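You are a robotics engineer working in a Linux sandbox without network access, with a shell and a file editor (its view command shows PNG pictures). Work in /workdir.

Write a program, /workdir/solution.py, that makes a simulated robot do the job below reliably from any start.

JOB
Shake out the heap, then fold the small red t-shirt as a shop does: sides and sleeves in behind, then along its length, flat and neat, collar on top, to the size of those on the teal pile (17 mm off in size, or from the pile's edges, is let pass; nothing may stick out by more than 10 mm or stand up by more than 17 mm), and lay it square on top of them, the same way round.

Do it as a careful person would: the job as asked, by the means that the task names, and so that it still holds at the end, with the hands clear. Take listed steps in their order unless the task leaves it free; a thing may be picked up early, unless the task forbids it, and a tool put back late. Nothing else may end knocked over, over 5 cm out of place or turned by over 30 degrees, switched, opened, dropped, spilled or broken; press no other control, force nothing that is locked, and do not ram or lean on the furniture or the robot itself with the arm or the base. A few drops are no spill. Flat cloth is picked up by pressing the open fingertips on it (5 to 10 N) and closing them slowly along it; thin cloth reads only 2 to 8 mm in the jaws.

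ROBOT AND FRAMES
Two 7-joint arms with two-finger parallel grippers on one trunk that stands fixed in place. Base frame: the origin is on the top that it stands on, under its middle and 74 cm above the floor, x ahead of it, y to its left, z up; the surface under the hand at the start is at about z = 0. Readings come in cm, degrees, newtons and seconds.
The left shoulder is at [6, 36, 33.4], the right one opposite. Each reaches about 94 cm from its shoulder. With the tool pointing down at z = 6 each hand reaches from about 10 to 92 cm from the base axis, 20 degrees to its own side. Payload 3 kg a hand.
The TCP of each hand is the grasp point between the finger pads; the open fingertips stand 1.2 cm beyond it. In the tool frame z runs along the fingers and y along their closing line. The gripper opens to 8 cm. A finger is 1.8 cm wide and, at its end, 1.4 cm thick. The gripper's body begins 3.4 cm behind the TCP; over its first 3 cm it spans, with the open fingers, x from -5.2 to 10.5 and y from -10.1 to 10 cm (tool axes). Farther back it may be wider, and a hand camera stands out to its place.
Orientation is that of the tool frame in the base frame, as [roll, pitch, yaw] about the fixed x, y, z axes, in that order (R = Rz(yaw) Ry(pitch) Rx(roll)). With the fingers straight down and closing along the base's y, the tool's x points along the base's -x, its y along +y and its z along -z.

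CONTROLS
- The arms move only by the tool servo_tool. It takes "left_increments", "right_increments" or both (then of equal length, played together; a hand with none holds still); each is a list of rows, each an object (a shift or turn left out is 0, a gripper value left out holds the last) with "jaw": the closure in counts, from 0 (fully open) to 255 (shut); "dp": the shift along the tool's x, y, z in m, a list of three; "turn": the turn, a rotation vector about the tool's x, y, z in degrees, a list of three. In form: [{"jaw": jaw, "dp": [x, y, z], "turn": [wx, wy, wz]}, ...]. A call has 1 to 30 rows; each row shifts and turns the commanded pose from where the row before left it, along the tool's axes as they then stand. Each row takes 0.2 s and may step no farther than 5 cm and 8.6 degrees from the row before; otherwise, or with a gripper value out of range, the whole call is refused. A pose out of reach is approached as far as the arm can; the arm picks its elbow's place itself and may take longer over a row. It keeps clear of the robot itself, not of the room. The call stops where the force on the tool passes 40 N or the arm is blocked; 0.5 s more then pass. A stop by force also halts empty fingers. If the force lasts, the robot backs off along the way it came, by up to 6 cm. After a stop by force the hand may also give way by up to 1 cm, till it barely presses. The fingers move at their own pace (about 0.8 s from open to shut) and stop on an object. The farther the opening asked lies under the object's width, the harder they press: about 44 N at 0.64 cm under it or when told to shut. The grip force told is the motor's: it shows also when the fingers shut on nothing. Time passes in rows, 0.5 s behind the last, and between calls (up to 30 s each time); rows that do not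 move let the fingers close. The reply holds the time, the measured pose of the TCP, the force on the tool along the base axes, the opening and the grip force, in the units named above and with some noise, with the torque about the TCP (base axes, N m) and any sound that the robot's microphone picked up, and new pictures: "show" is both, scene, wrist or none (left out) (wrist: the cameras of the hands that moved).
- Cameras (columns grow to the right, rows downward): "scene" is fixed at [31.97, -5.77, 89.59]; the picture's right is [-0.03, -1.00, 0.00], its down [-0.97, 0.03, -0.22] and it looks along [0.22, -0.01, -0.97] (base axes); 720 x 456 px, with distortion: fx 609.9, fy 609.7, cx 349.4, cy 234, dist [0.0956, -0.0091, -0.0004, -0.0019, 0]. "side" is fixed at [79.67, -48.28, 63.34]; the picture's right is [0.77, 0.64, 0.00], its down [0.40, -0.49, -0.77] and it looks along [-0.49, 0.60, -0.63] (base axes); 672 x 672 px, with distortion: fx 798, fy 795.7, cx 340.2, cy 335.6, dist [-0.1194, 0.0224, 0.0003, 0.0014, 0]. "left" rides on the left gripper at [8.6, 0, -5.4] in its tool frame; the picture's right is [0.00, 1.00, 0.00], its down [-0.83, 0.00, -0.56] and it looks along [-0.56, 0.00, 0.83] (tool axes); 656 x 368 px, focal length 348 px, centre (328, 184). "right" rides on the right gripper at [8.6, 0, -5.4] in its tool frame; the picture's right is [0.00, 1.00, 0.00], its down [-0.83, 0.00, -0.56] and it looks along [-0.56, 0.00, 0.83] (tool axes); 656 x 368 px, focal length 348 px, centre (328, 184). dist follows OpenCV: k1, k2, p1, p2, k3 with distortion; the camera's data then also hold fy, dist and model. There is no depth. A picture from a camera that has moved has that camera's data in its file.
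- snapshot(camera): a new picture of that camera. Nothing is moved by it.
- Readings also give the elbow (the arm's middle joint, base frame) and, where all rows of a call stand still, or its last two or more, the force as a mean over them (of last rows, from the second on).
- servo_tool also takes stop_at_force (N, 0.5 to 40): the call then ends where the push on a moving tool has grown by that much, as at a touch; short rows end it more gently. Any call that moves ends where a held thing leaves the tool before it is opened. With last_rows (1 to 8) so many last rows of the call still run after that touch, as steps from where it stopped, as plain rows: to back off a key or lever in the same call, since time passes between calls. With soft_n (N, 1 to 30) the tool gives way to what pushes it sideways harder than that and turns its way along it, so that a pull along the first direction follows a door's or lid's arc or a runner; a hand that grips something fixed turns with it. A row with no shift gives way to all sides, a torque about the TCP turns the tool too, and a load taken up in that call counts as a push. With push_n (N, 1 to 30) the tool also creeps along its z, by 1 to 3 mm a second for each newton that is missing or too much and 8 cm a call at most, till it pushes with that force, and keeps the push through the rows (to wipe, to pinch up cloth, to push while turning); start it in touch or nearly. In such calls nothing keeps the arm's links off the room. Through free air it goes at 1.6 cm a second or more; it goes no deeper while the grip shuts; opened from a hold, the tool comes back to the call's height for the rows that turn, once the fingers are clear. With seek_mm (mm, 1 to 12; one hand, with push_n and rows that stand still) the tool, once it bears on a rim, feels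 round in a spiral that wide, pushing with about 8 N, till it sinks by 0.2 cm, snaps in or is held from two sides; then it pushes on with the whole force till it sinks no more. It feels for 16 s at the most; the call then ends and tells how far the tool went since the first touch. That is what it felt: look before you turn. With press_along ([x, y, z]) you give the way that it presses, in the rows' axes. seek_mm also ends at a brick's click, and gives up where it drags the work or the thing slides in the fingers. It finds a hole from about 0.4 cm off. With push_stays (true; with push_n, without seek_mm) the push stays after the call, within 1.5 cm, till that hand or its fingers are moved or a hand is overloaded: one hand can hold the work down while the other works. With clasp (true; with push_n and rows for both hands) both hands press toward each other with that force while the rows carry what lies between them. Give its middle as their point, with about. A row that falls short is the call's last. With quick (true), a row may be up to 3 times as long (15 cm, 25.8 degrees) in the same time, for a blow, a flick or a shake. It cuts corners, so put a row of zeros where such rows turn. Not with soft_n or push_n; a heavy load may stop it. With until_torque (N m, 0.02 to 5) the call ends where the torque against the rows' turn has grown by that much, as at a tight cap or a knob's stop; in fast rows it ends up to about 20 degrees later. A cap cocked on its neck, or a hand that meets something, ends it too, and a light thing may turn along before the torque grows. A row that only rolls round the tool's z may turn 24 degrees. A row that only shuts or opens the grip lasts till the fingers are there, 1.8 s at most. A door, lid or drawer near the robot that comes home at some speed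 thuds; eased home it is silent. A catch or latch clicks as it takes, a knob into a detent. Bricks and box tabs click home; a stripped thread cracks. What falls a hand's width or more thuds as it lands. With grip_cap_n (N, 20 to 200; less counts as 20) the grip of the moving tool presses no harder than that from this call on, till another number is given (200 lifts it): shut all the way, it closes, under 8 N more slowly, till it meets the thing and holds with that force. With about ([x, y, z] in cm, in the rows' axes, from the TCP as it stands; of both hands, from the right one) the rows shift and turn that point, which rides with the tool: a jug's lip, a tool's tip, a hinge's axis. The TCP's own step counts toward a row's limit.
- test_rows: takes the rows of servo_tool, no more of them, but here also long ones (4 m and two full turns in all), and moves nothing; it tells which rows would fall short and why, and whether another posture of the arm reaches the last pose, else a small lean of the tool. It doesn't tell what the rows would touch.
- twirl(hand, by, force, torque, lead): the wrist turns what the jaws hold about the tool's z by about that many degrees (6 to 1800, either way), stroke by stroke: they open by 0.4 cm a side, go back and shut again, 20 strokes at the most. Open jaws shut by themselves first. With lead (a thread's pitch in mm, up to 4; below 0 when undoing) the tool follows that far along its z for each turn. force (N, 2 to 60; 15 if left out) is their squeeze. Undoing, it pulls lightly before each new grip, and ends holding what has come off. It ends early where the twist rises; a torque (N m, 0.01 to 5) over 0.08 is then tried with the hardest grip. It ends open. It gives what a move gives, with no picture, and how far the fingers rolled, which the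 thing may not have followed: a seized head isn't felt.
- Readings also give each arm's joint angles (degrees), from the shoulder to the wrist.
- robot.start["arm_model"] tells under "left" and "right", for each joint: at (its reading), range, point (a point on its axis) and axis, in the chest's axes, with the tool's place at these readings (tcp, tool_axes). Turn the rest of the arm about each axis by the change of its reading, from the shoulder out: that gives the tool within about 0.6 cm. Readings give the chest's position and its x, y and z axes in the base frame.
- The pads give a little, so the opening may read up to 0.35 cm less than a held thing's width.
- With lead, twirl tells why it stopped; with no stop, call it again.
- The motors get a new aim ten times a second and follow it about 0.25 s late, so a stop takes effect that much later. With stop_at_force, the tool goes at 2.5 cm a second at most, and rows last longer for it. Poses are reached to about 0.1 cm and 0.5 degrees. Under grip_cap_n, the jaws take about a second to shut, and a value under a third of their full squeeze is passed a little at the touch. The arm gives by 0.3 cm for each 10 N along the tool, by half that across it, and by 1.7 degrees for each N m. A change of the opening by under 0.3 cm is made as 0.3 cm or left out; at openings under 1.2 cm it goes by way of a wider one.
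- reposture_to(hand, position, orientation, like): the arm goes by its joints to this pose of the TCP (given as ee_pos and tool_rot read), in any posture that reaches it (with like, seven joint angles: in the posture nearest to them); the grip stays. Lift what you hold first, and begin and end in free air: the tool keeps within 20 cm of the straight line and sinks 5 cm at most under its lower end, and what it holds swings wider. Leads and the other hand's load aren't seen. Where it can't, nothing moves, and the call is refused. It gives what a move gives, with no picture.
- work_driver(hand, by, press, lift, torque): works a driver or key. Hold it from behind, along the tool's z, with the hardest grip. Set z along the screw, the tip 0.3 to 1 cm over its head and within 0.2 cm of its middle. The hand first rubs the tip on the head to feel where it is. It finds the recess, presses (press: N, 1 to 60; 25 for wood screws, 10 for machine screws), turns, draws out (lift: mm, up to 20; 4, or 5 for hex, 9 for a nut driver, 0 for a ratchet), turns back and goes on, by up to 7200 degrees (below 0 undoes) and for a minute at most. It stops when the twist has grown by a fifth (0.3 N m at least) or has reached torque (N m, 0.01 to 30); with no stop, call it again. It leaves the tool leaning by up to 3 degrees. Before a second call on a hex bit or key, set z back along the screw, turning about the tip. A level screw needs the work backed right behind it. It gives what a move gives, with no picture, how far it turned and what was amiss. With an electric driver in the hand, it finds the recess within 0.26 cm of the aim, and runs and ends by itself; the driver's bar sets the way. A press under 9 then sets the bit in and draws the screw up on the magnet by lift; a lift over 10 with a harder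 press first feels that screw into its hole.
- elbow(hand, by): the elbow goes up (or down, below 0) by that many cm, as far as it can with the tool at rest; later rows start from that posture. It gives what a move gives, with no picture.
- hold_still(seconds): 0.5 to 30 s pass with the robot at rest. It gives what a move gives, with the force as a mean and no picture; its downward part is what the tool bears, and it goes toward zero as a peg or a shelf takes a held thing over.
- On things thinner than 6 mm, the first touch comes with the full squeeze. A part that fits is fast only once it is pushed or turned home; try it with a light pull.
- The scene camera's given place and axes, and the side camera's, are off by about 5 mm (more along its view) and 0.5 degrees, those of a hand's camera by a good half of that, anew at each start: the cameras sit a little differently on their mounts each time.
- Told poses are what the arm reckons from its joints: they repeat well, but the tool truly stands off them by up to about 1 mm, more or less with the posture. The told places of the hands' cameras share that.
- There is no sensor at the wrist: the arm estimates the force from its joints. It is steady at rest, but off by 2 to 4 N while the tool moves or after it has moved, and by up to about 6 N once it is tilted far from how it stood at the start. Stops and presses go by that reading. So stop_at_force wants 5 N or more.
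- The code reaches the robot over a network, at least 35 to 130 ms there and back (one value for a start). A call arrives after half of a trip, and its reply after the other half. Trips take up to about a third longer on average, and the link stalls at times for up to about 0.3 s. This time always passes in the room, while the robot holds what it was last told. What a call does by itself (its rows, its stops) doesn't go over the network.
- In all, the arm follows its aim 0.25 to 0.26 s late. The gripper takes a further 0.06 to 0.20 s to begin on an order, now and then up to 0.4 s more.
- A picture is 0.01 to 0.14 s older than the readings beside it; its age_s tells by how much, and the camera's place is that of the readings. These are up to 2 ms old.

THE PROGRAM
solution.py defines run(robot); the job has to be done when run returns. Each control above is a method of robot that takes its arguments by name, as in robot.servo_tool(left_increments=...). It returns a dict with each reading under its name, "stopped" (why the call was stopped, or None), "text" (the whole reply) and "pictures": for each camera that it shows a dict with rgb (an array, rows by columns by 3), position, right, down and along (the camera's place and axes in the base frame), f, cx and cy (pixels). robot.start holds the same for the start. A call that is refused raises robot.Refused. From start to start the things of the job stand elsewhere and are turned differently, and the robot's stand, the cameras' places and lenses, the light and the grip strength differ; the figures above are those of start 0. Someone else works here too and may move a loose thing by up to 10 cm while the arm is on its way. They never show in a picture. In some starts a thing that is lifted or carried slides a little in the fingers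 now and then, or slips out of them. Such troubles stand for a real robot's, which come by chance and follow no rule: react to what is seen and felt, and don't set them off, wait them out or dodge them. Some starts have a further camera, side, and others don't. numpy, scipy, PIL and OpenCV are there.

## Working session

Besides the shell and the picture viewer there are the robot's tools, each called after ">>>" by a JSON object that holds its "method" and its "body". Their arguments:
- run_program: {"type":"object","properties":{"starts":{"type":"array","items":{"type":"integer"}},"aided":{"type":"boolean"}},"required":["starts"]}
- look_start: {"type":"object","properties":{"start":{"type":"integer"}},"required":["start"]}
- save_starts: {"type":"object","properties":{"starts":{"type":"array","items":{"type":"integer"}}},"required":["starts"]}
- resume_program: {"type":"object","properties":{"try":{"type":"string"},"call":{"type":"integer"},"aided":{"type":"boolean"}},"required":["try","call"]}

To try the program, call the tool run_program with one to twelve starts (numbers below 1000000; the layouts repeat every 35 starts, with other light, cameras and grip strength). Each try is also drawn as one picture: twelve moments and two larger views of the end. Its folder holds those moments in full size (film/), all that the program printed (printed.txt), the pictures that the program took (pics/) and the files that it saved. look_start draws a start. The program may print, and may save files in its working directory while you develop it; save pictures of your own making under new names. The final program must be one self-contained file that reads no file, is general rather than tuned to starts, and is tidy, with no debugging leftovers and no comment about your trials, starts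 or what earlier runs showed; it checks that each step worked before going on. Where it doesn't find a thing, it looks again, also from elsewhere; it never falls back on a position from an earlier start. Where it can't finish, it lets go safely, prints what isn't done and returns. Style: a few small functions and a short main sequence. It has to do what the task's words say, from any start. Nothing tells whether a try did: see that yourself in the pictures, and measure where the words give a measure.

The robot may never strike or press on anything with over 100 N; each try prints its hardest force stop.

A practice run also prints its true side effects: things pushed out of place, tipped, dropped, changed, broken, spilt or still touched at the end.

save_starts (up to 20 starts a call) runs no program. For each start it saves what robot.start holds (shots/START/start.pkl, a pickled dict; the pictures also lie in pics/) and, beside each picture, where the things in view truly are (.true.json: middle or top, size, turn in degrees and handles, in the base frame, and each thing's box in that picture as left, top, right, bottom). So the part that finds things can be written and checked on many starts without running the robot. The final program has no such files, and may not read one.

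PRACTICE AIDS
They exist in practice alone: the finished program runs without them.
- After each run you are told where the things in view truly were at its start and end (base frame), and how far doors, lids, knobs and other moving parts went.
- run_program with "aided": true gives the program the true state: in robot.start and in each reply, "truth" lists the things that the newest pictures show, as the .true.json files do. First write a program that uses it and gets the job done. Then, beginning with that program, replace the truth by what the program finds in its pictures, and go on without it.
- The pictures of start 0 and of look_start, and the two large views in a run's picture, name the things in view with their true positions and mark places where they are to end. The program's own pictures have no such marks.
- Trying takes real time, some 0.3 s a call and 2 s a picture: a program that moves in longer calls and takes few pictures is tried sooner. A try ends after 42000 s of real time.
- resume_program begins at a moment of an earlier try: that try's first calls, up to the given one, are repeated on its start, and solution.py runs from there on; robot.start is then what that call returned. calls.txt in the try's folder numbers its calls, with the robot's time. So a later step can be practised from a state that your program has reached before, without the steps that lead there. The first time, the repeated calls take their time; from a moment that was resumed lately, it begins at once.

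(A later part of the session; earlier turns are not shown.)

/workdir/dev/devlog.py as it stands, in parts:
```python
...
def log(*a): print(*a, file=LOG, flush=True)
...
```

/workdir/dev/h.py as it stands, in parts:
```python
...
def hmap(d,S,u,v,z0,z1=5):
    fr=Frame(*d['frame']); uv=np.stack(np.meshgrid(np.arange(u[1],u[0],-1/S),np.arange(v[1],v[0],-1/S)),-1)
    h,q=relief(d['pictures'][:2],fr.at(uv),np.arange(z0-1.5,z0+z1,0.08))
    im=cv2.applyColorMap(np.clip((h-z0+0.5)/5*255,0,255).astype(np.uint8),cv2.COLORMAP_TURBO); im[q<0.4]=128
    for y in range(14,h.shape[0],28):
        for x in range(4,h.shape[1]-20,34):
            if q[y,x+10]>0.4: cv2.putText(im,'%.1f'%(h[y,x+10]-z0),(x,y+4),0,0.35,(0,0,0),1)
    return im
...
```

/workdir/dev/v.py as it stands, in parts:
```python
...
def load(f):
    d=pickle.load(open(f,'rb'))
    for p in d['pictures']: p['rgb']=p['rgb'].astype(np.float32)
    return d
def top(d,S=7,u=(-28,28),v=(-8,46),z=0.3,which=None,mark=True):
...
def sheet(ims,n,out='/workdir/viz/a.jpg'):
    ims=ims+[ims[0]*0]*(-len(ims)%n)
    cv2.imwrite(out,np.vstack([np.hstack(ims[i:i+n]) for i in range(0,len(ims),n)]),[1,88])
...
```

View /workdir/viz/a.jpg

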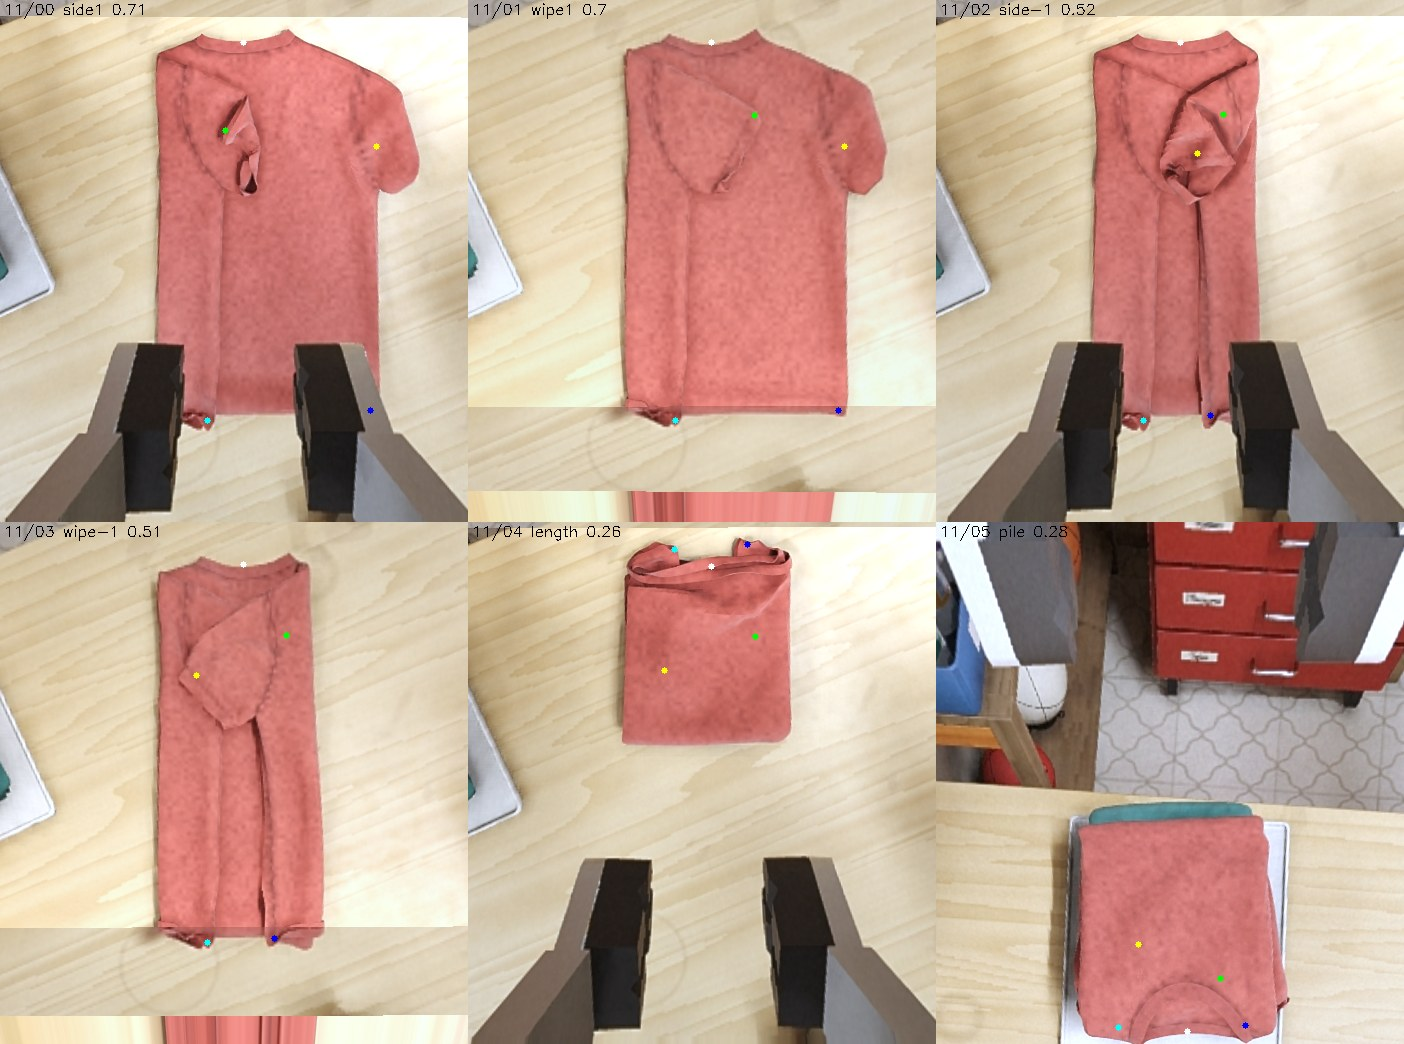

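```bash
cd /workdir; python dev/h.py 016 11/3 11/4 "u=(-14,14)" "v=(16,46)" n=4; cp viz/a.jpg viz/b.jpg; python - <<'E'
exec(open('/workdir/dev/h.py').read().split("if __name__=='__main__':\n    a=[x for x in sys.argv[1:] if '=' not in x]; o=dict(x.split('=') for x in sys.argv[1:] if '=' in x); ims=[]")[0])
d=load('runs/016_start11/look05.pkl'); e=load('runs/016_start11/look06.pkl')
row=np.hstack([top(d,12,(-14,14),(-15,15),6,0,False),top(d,12,(-14,14),(-15,15),6,1,False),hmap(d,12,(-14,14),(-15,15),4.2),top(d,12,(-14,14),(-15,15),4,0,False)])
raw=[np.clip(p['rgb']*np.array([215,200,170]),0,255).astype(np.uint8)[:,:,::-1] for p in e['pictures']]
raw=np.hstack([cv2.resize(r[20:290,130:530],(672,454),interpolation=cv2.INTER_CUBIC) for r in raw])
cv2.imwrite('viz/a.jpg',np.vstack([cv2.imread('viz/b.jpg'),row,raw]))
E
grep LOOK runs/016_start11/log.txt | tail -2 | cut -c1-500
```

```text
LOOK 5 pile call 71 {'name': 'small red t-shirt', 'centre': [57.5, 27.6, 5.9], 'corners': [[47.4, 36.5, 5.8], [46.8, 19.0, 5.9], [67.4, 19.2, 6.3], [67.2, 36.4, 5.9]], 'top_z': 8.0, 'own_corners': [[47.6, 20.1, 5.0], [48.0, 34.3, 4.8], [53.0, 22.7, 6.9], [57.2, 31.6, 6.4]], 'lies_open': 0.28, 'neck': [47.3, 26.6, 3.9]}
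LOOK 6 slant call 75 {'name': 'small red t-shirt', 'centre': [57.5, 27.6, 5.9], 'corners': [[47.4, 36.5, 5.8], [46.8, 19.0, 5.9], [67.4, 19.2, 6.3], [67.2, 36.4, 5.9]], 'top_z': 8.0, 'own_corners': [[47.6, 20.1, 5.0], [48.0, 34.3, 4.8], [53.0, 22.7, 6.9], [57.2, 31.6, 6.4]], 'lies_open': 0.28, 'neck': [47.3, 26.6, 3.9]}
```

View /workdir/viz/a.jpg

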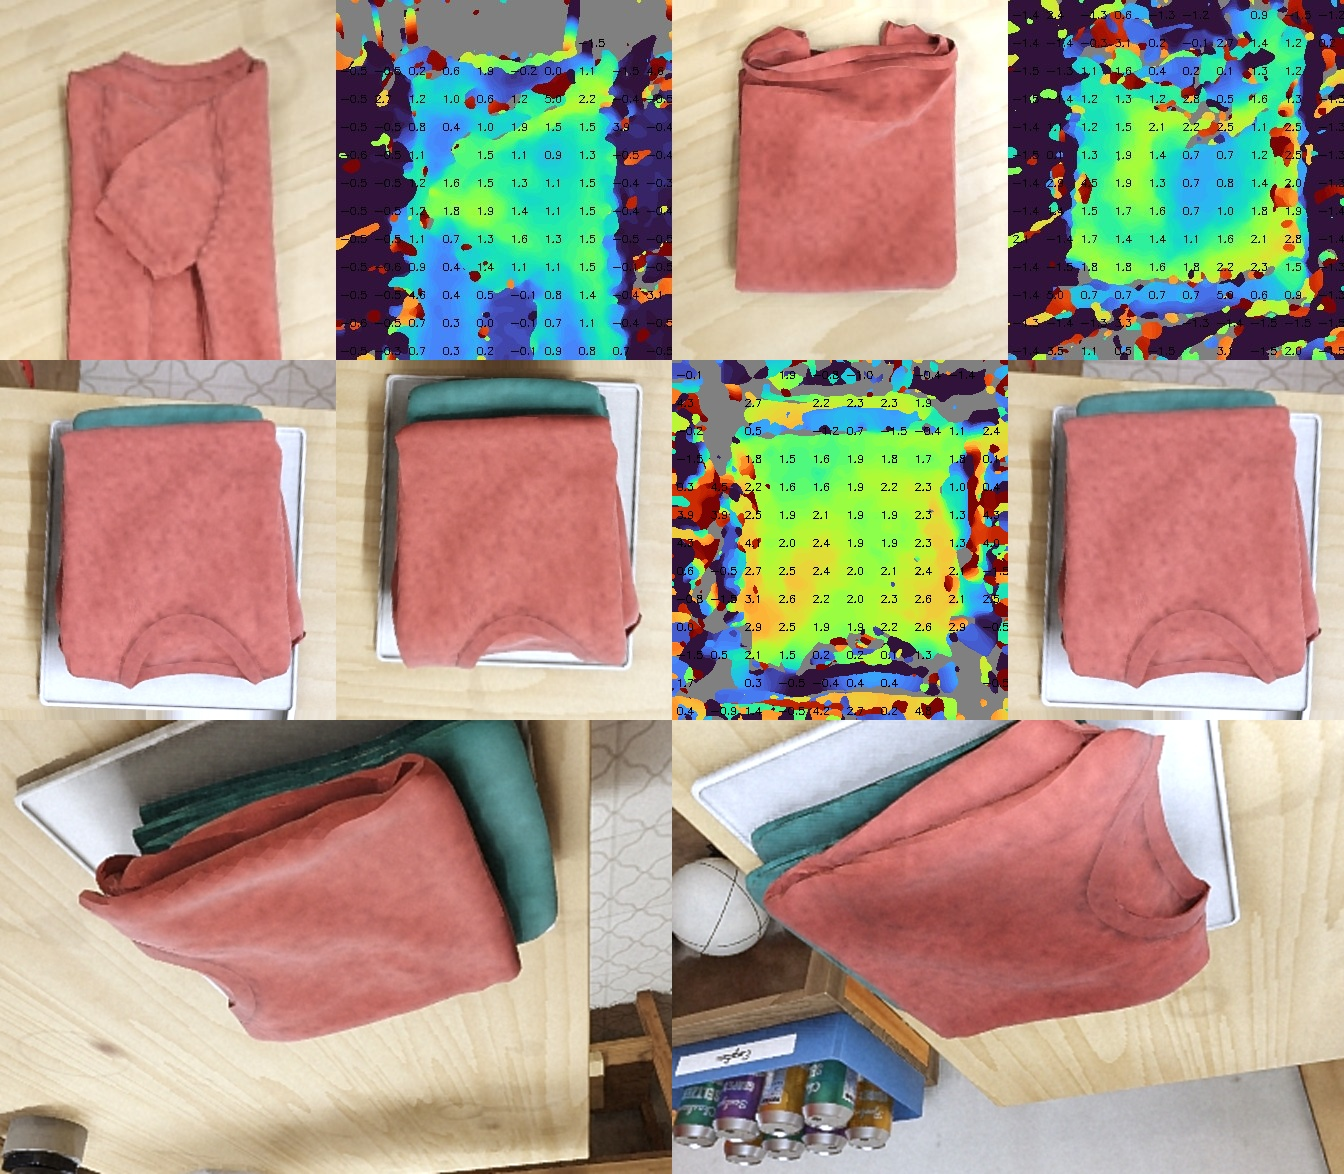

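```bash
cd /workdir; grep -h "stop_at_force" runs/012_start*/log.txt | sed -E 's/real [0-9]+ clk [0-9.]+//; s/\[([-0-9.]+), ([-0-9.]+), [-0-9., ]*\] F/(\1,\2) F/g' | cut -c1-150; grep -h HALF runs/012_start*/log.txt | tr '\n' ' '; python - <<'E'
exec(open('/workdir/dev/v.py').read().split("if __name__")[0])
ims=[]
for f,u,v,z in (('012_start0/look02',(-9,9),(32,45),0.4),('012_start1/look02',(-9,9),(32,45),0.4),('012_start11/look02',(-9,9),(32,45),0.4),('016_start11/look05',(-9,9),(-14,-1),6)):
    d=load(f'runs/{f}.pkl')
    for k in (0,1):
        im=top(d,18,u,v,z,k,False); g=np.log(im.astype(np.float32).sum(-1)+1)
        r=cv2.GaussianBlur(g,(0,0),1.5)-cv2.GaussianBlur(g,(0,0),6)
        ims+=[im,cv2.cvtColor(np.clip(128+r*1500,0,255).astype(np.uint8),cv2.COLOR_GRAY2BGR)]
sheet(ims,4)
E
```

```text
#18  l (48.0,8.2) F[0.0, -2.1, 0.7] g0.41 r (28.0,-26.4) F[-2.5, 2.3, -1.3] g0.27 stopped in row 22 (left hand): the force on the tool changed ['stop_
#36  l (52.9,-1.6) F[-1.9, -2.4, -0.7] g0.43 r (37.7,-27.7) F[-1.2, 3.1, 1.1] g0.2 stopped in row 6 (left hand): the force on the tool changed  ['stop
#18  l (44.7,8.0) F[-0.7, -3.4, -0.8] g0.34 r (52.2,-33.9) F[-1.0, 1.9, -0.6] g0.2 stopped in row 24 (right hand): the force on the tool change ['stop
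#35  l (68.0,-11.4) F[-0.2, -3.5, -2.2] g0.24 r (52.0,-39.2) F[0.7, 1.6, 0.4] g0.24 stopped in row 5 (left hand): the force on the tool changed  ['sto
#18  l (48.2,8.7) F[-2.7, -2.9, 2.6] g0.31 r (27.7,-26.9) F[-0.6, 1.9, 0.6] g0.25 stopped in row 24 (right hand): the force on the tool change ['stop_
#36  l (65.2,-2.1) F[-1.4, -3.0, 0.2] g0.5 r (50.0,-28.5) F[1.5, 1.6, 0.2] g0.42 stopped in row 5 (left hand): the force on the tool changed  ['stop_a
#18  l (47.8,7.7) F[-1.2, -0.6, -0.6] g0.13 r (28.2,-25.9) F[-0.6, 0.4, 3.1] g0.26 stopped in row 22 (left hand): the force on the tool changed ['stop
#18  l (21.8,0.2) F[0.6, -1.6, 0.7] g0.4 r (60.0,-13.6) F[-4.3, 0.0, 1.5] g0.21 stopped in row 22 (right hand): the force on the tool change ['stop_at
#18  l (48.1,8.5) F[0.4, -1.6, -0.2] g0.18 r (27.8,-26.7) F[0.5, 2.7, -0.5] g0.16 stopped in row 23 (right hand): the force on the tool change ['stop_
#36  l (53.1,1.4) F[0.8, -2.2, -1.1] g0.26 r (37.4,-25.7) F[1.9, 2.2, 1.6] g0.21 stopped in row 7 (left hand): the force on the tool changed  ['stop_a
#18  l (48.1,8.6) F[-1.2, -1.5, -0.7] g0.38 r (27.7,-26.7) F[-0.1, 3.0, -0.1] g0.25 stopped in row 23 (left hand): the force on the tool changed ['sto
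#36  l (61.3,1.8) F[-2.0, -3.5, -1.6] g0.42 r (49.7,-29.5) F[1.1, 5.0, -1.5] g0.4 None ['stop_at_force'] 5
#18  l (45.8,4.4) F[1.3, -2.3, 0.5] g0.36 r (60.6,-35.6) F[-0.5, 2.9, 1.1] g0.26 stopped in row 24 (left hand): the force on the tool changed ['stop_a
#36  l (66.0,-0.7) F[0.4, 1.1, 0.4] g0.0 r (49.2,-29.8) F[0.4, 0.8, 0.0] g0.26 stopped in row 6 (left hand): the held thing left the tool;  ['stop_at_
#18  l (48.7,9.6) F[-2.2, -2.6, 0.1] g0.36 r (27.2,-27.9) F[1.3, 3.9, 1.5] g0.19 stopped in row 26 (left hand): the force on the tool changed ['stop_a
#18  l (48.4,8.7) F[-1.8, -1.6, -2.6] g0.43 r (27.5,-26.9) F[0.9, 2.9, -1.0] g0.23 stopped in row 25 (right hand): the force on the tool change ['stop
#36  l (63.5,-3.1) F[-1.6, 0.2, -0.3] g2.15 r (46.7,-32.2) F[0.4, 1.9, -2.2] g3.08 None ['stop_at_force'] 6
#18  l (47.9,8.1) F[-0.5, 0.0, -1.5] g0.45 r (28.0,-26.4) F[-0.1, 0.5, -1.1] g0.28 stopped in row 23 (right hand): the force on the tool change ['stop
#35  l (61.0,1.3) F[0.0, -2.0, -0.2] g0.2 r (50.0,-28.9) F[1.6, 2.4, -0.2] g0.15 stopped in row 7 (right hand): the force on the tool changed ['stop_a
HALF 19.567396784102225 HALF 14.725607497214586 0 0 HALF 20.89531936575541 HALF 15.645753201696655 0 0 HALF 20.15137519107203 HALF 14.832582700633367 0 0 HALF 19.091246066886168 HALF 19.904921188355488 HALF 19.884521172016232 HALF 15.254952173708446 0 0 HALF 19.978417978810217 HALF 16.26571705628054 0 0 HALF 20.92489716051693 HALF 21.22642230340074 HALF 20.19503722826541 HALF 16.424786453935173 0 0 HALF 19.515136400497784 
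```

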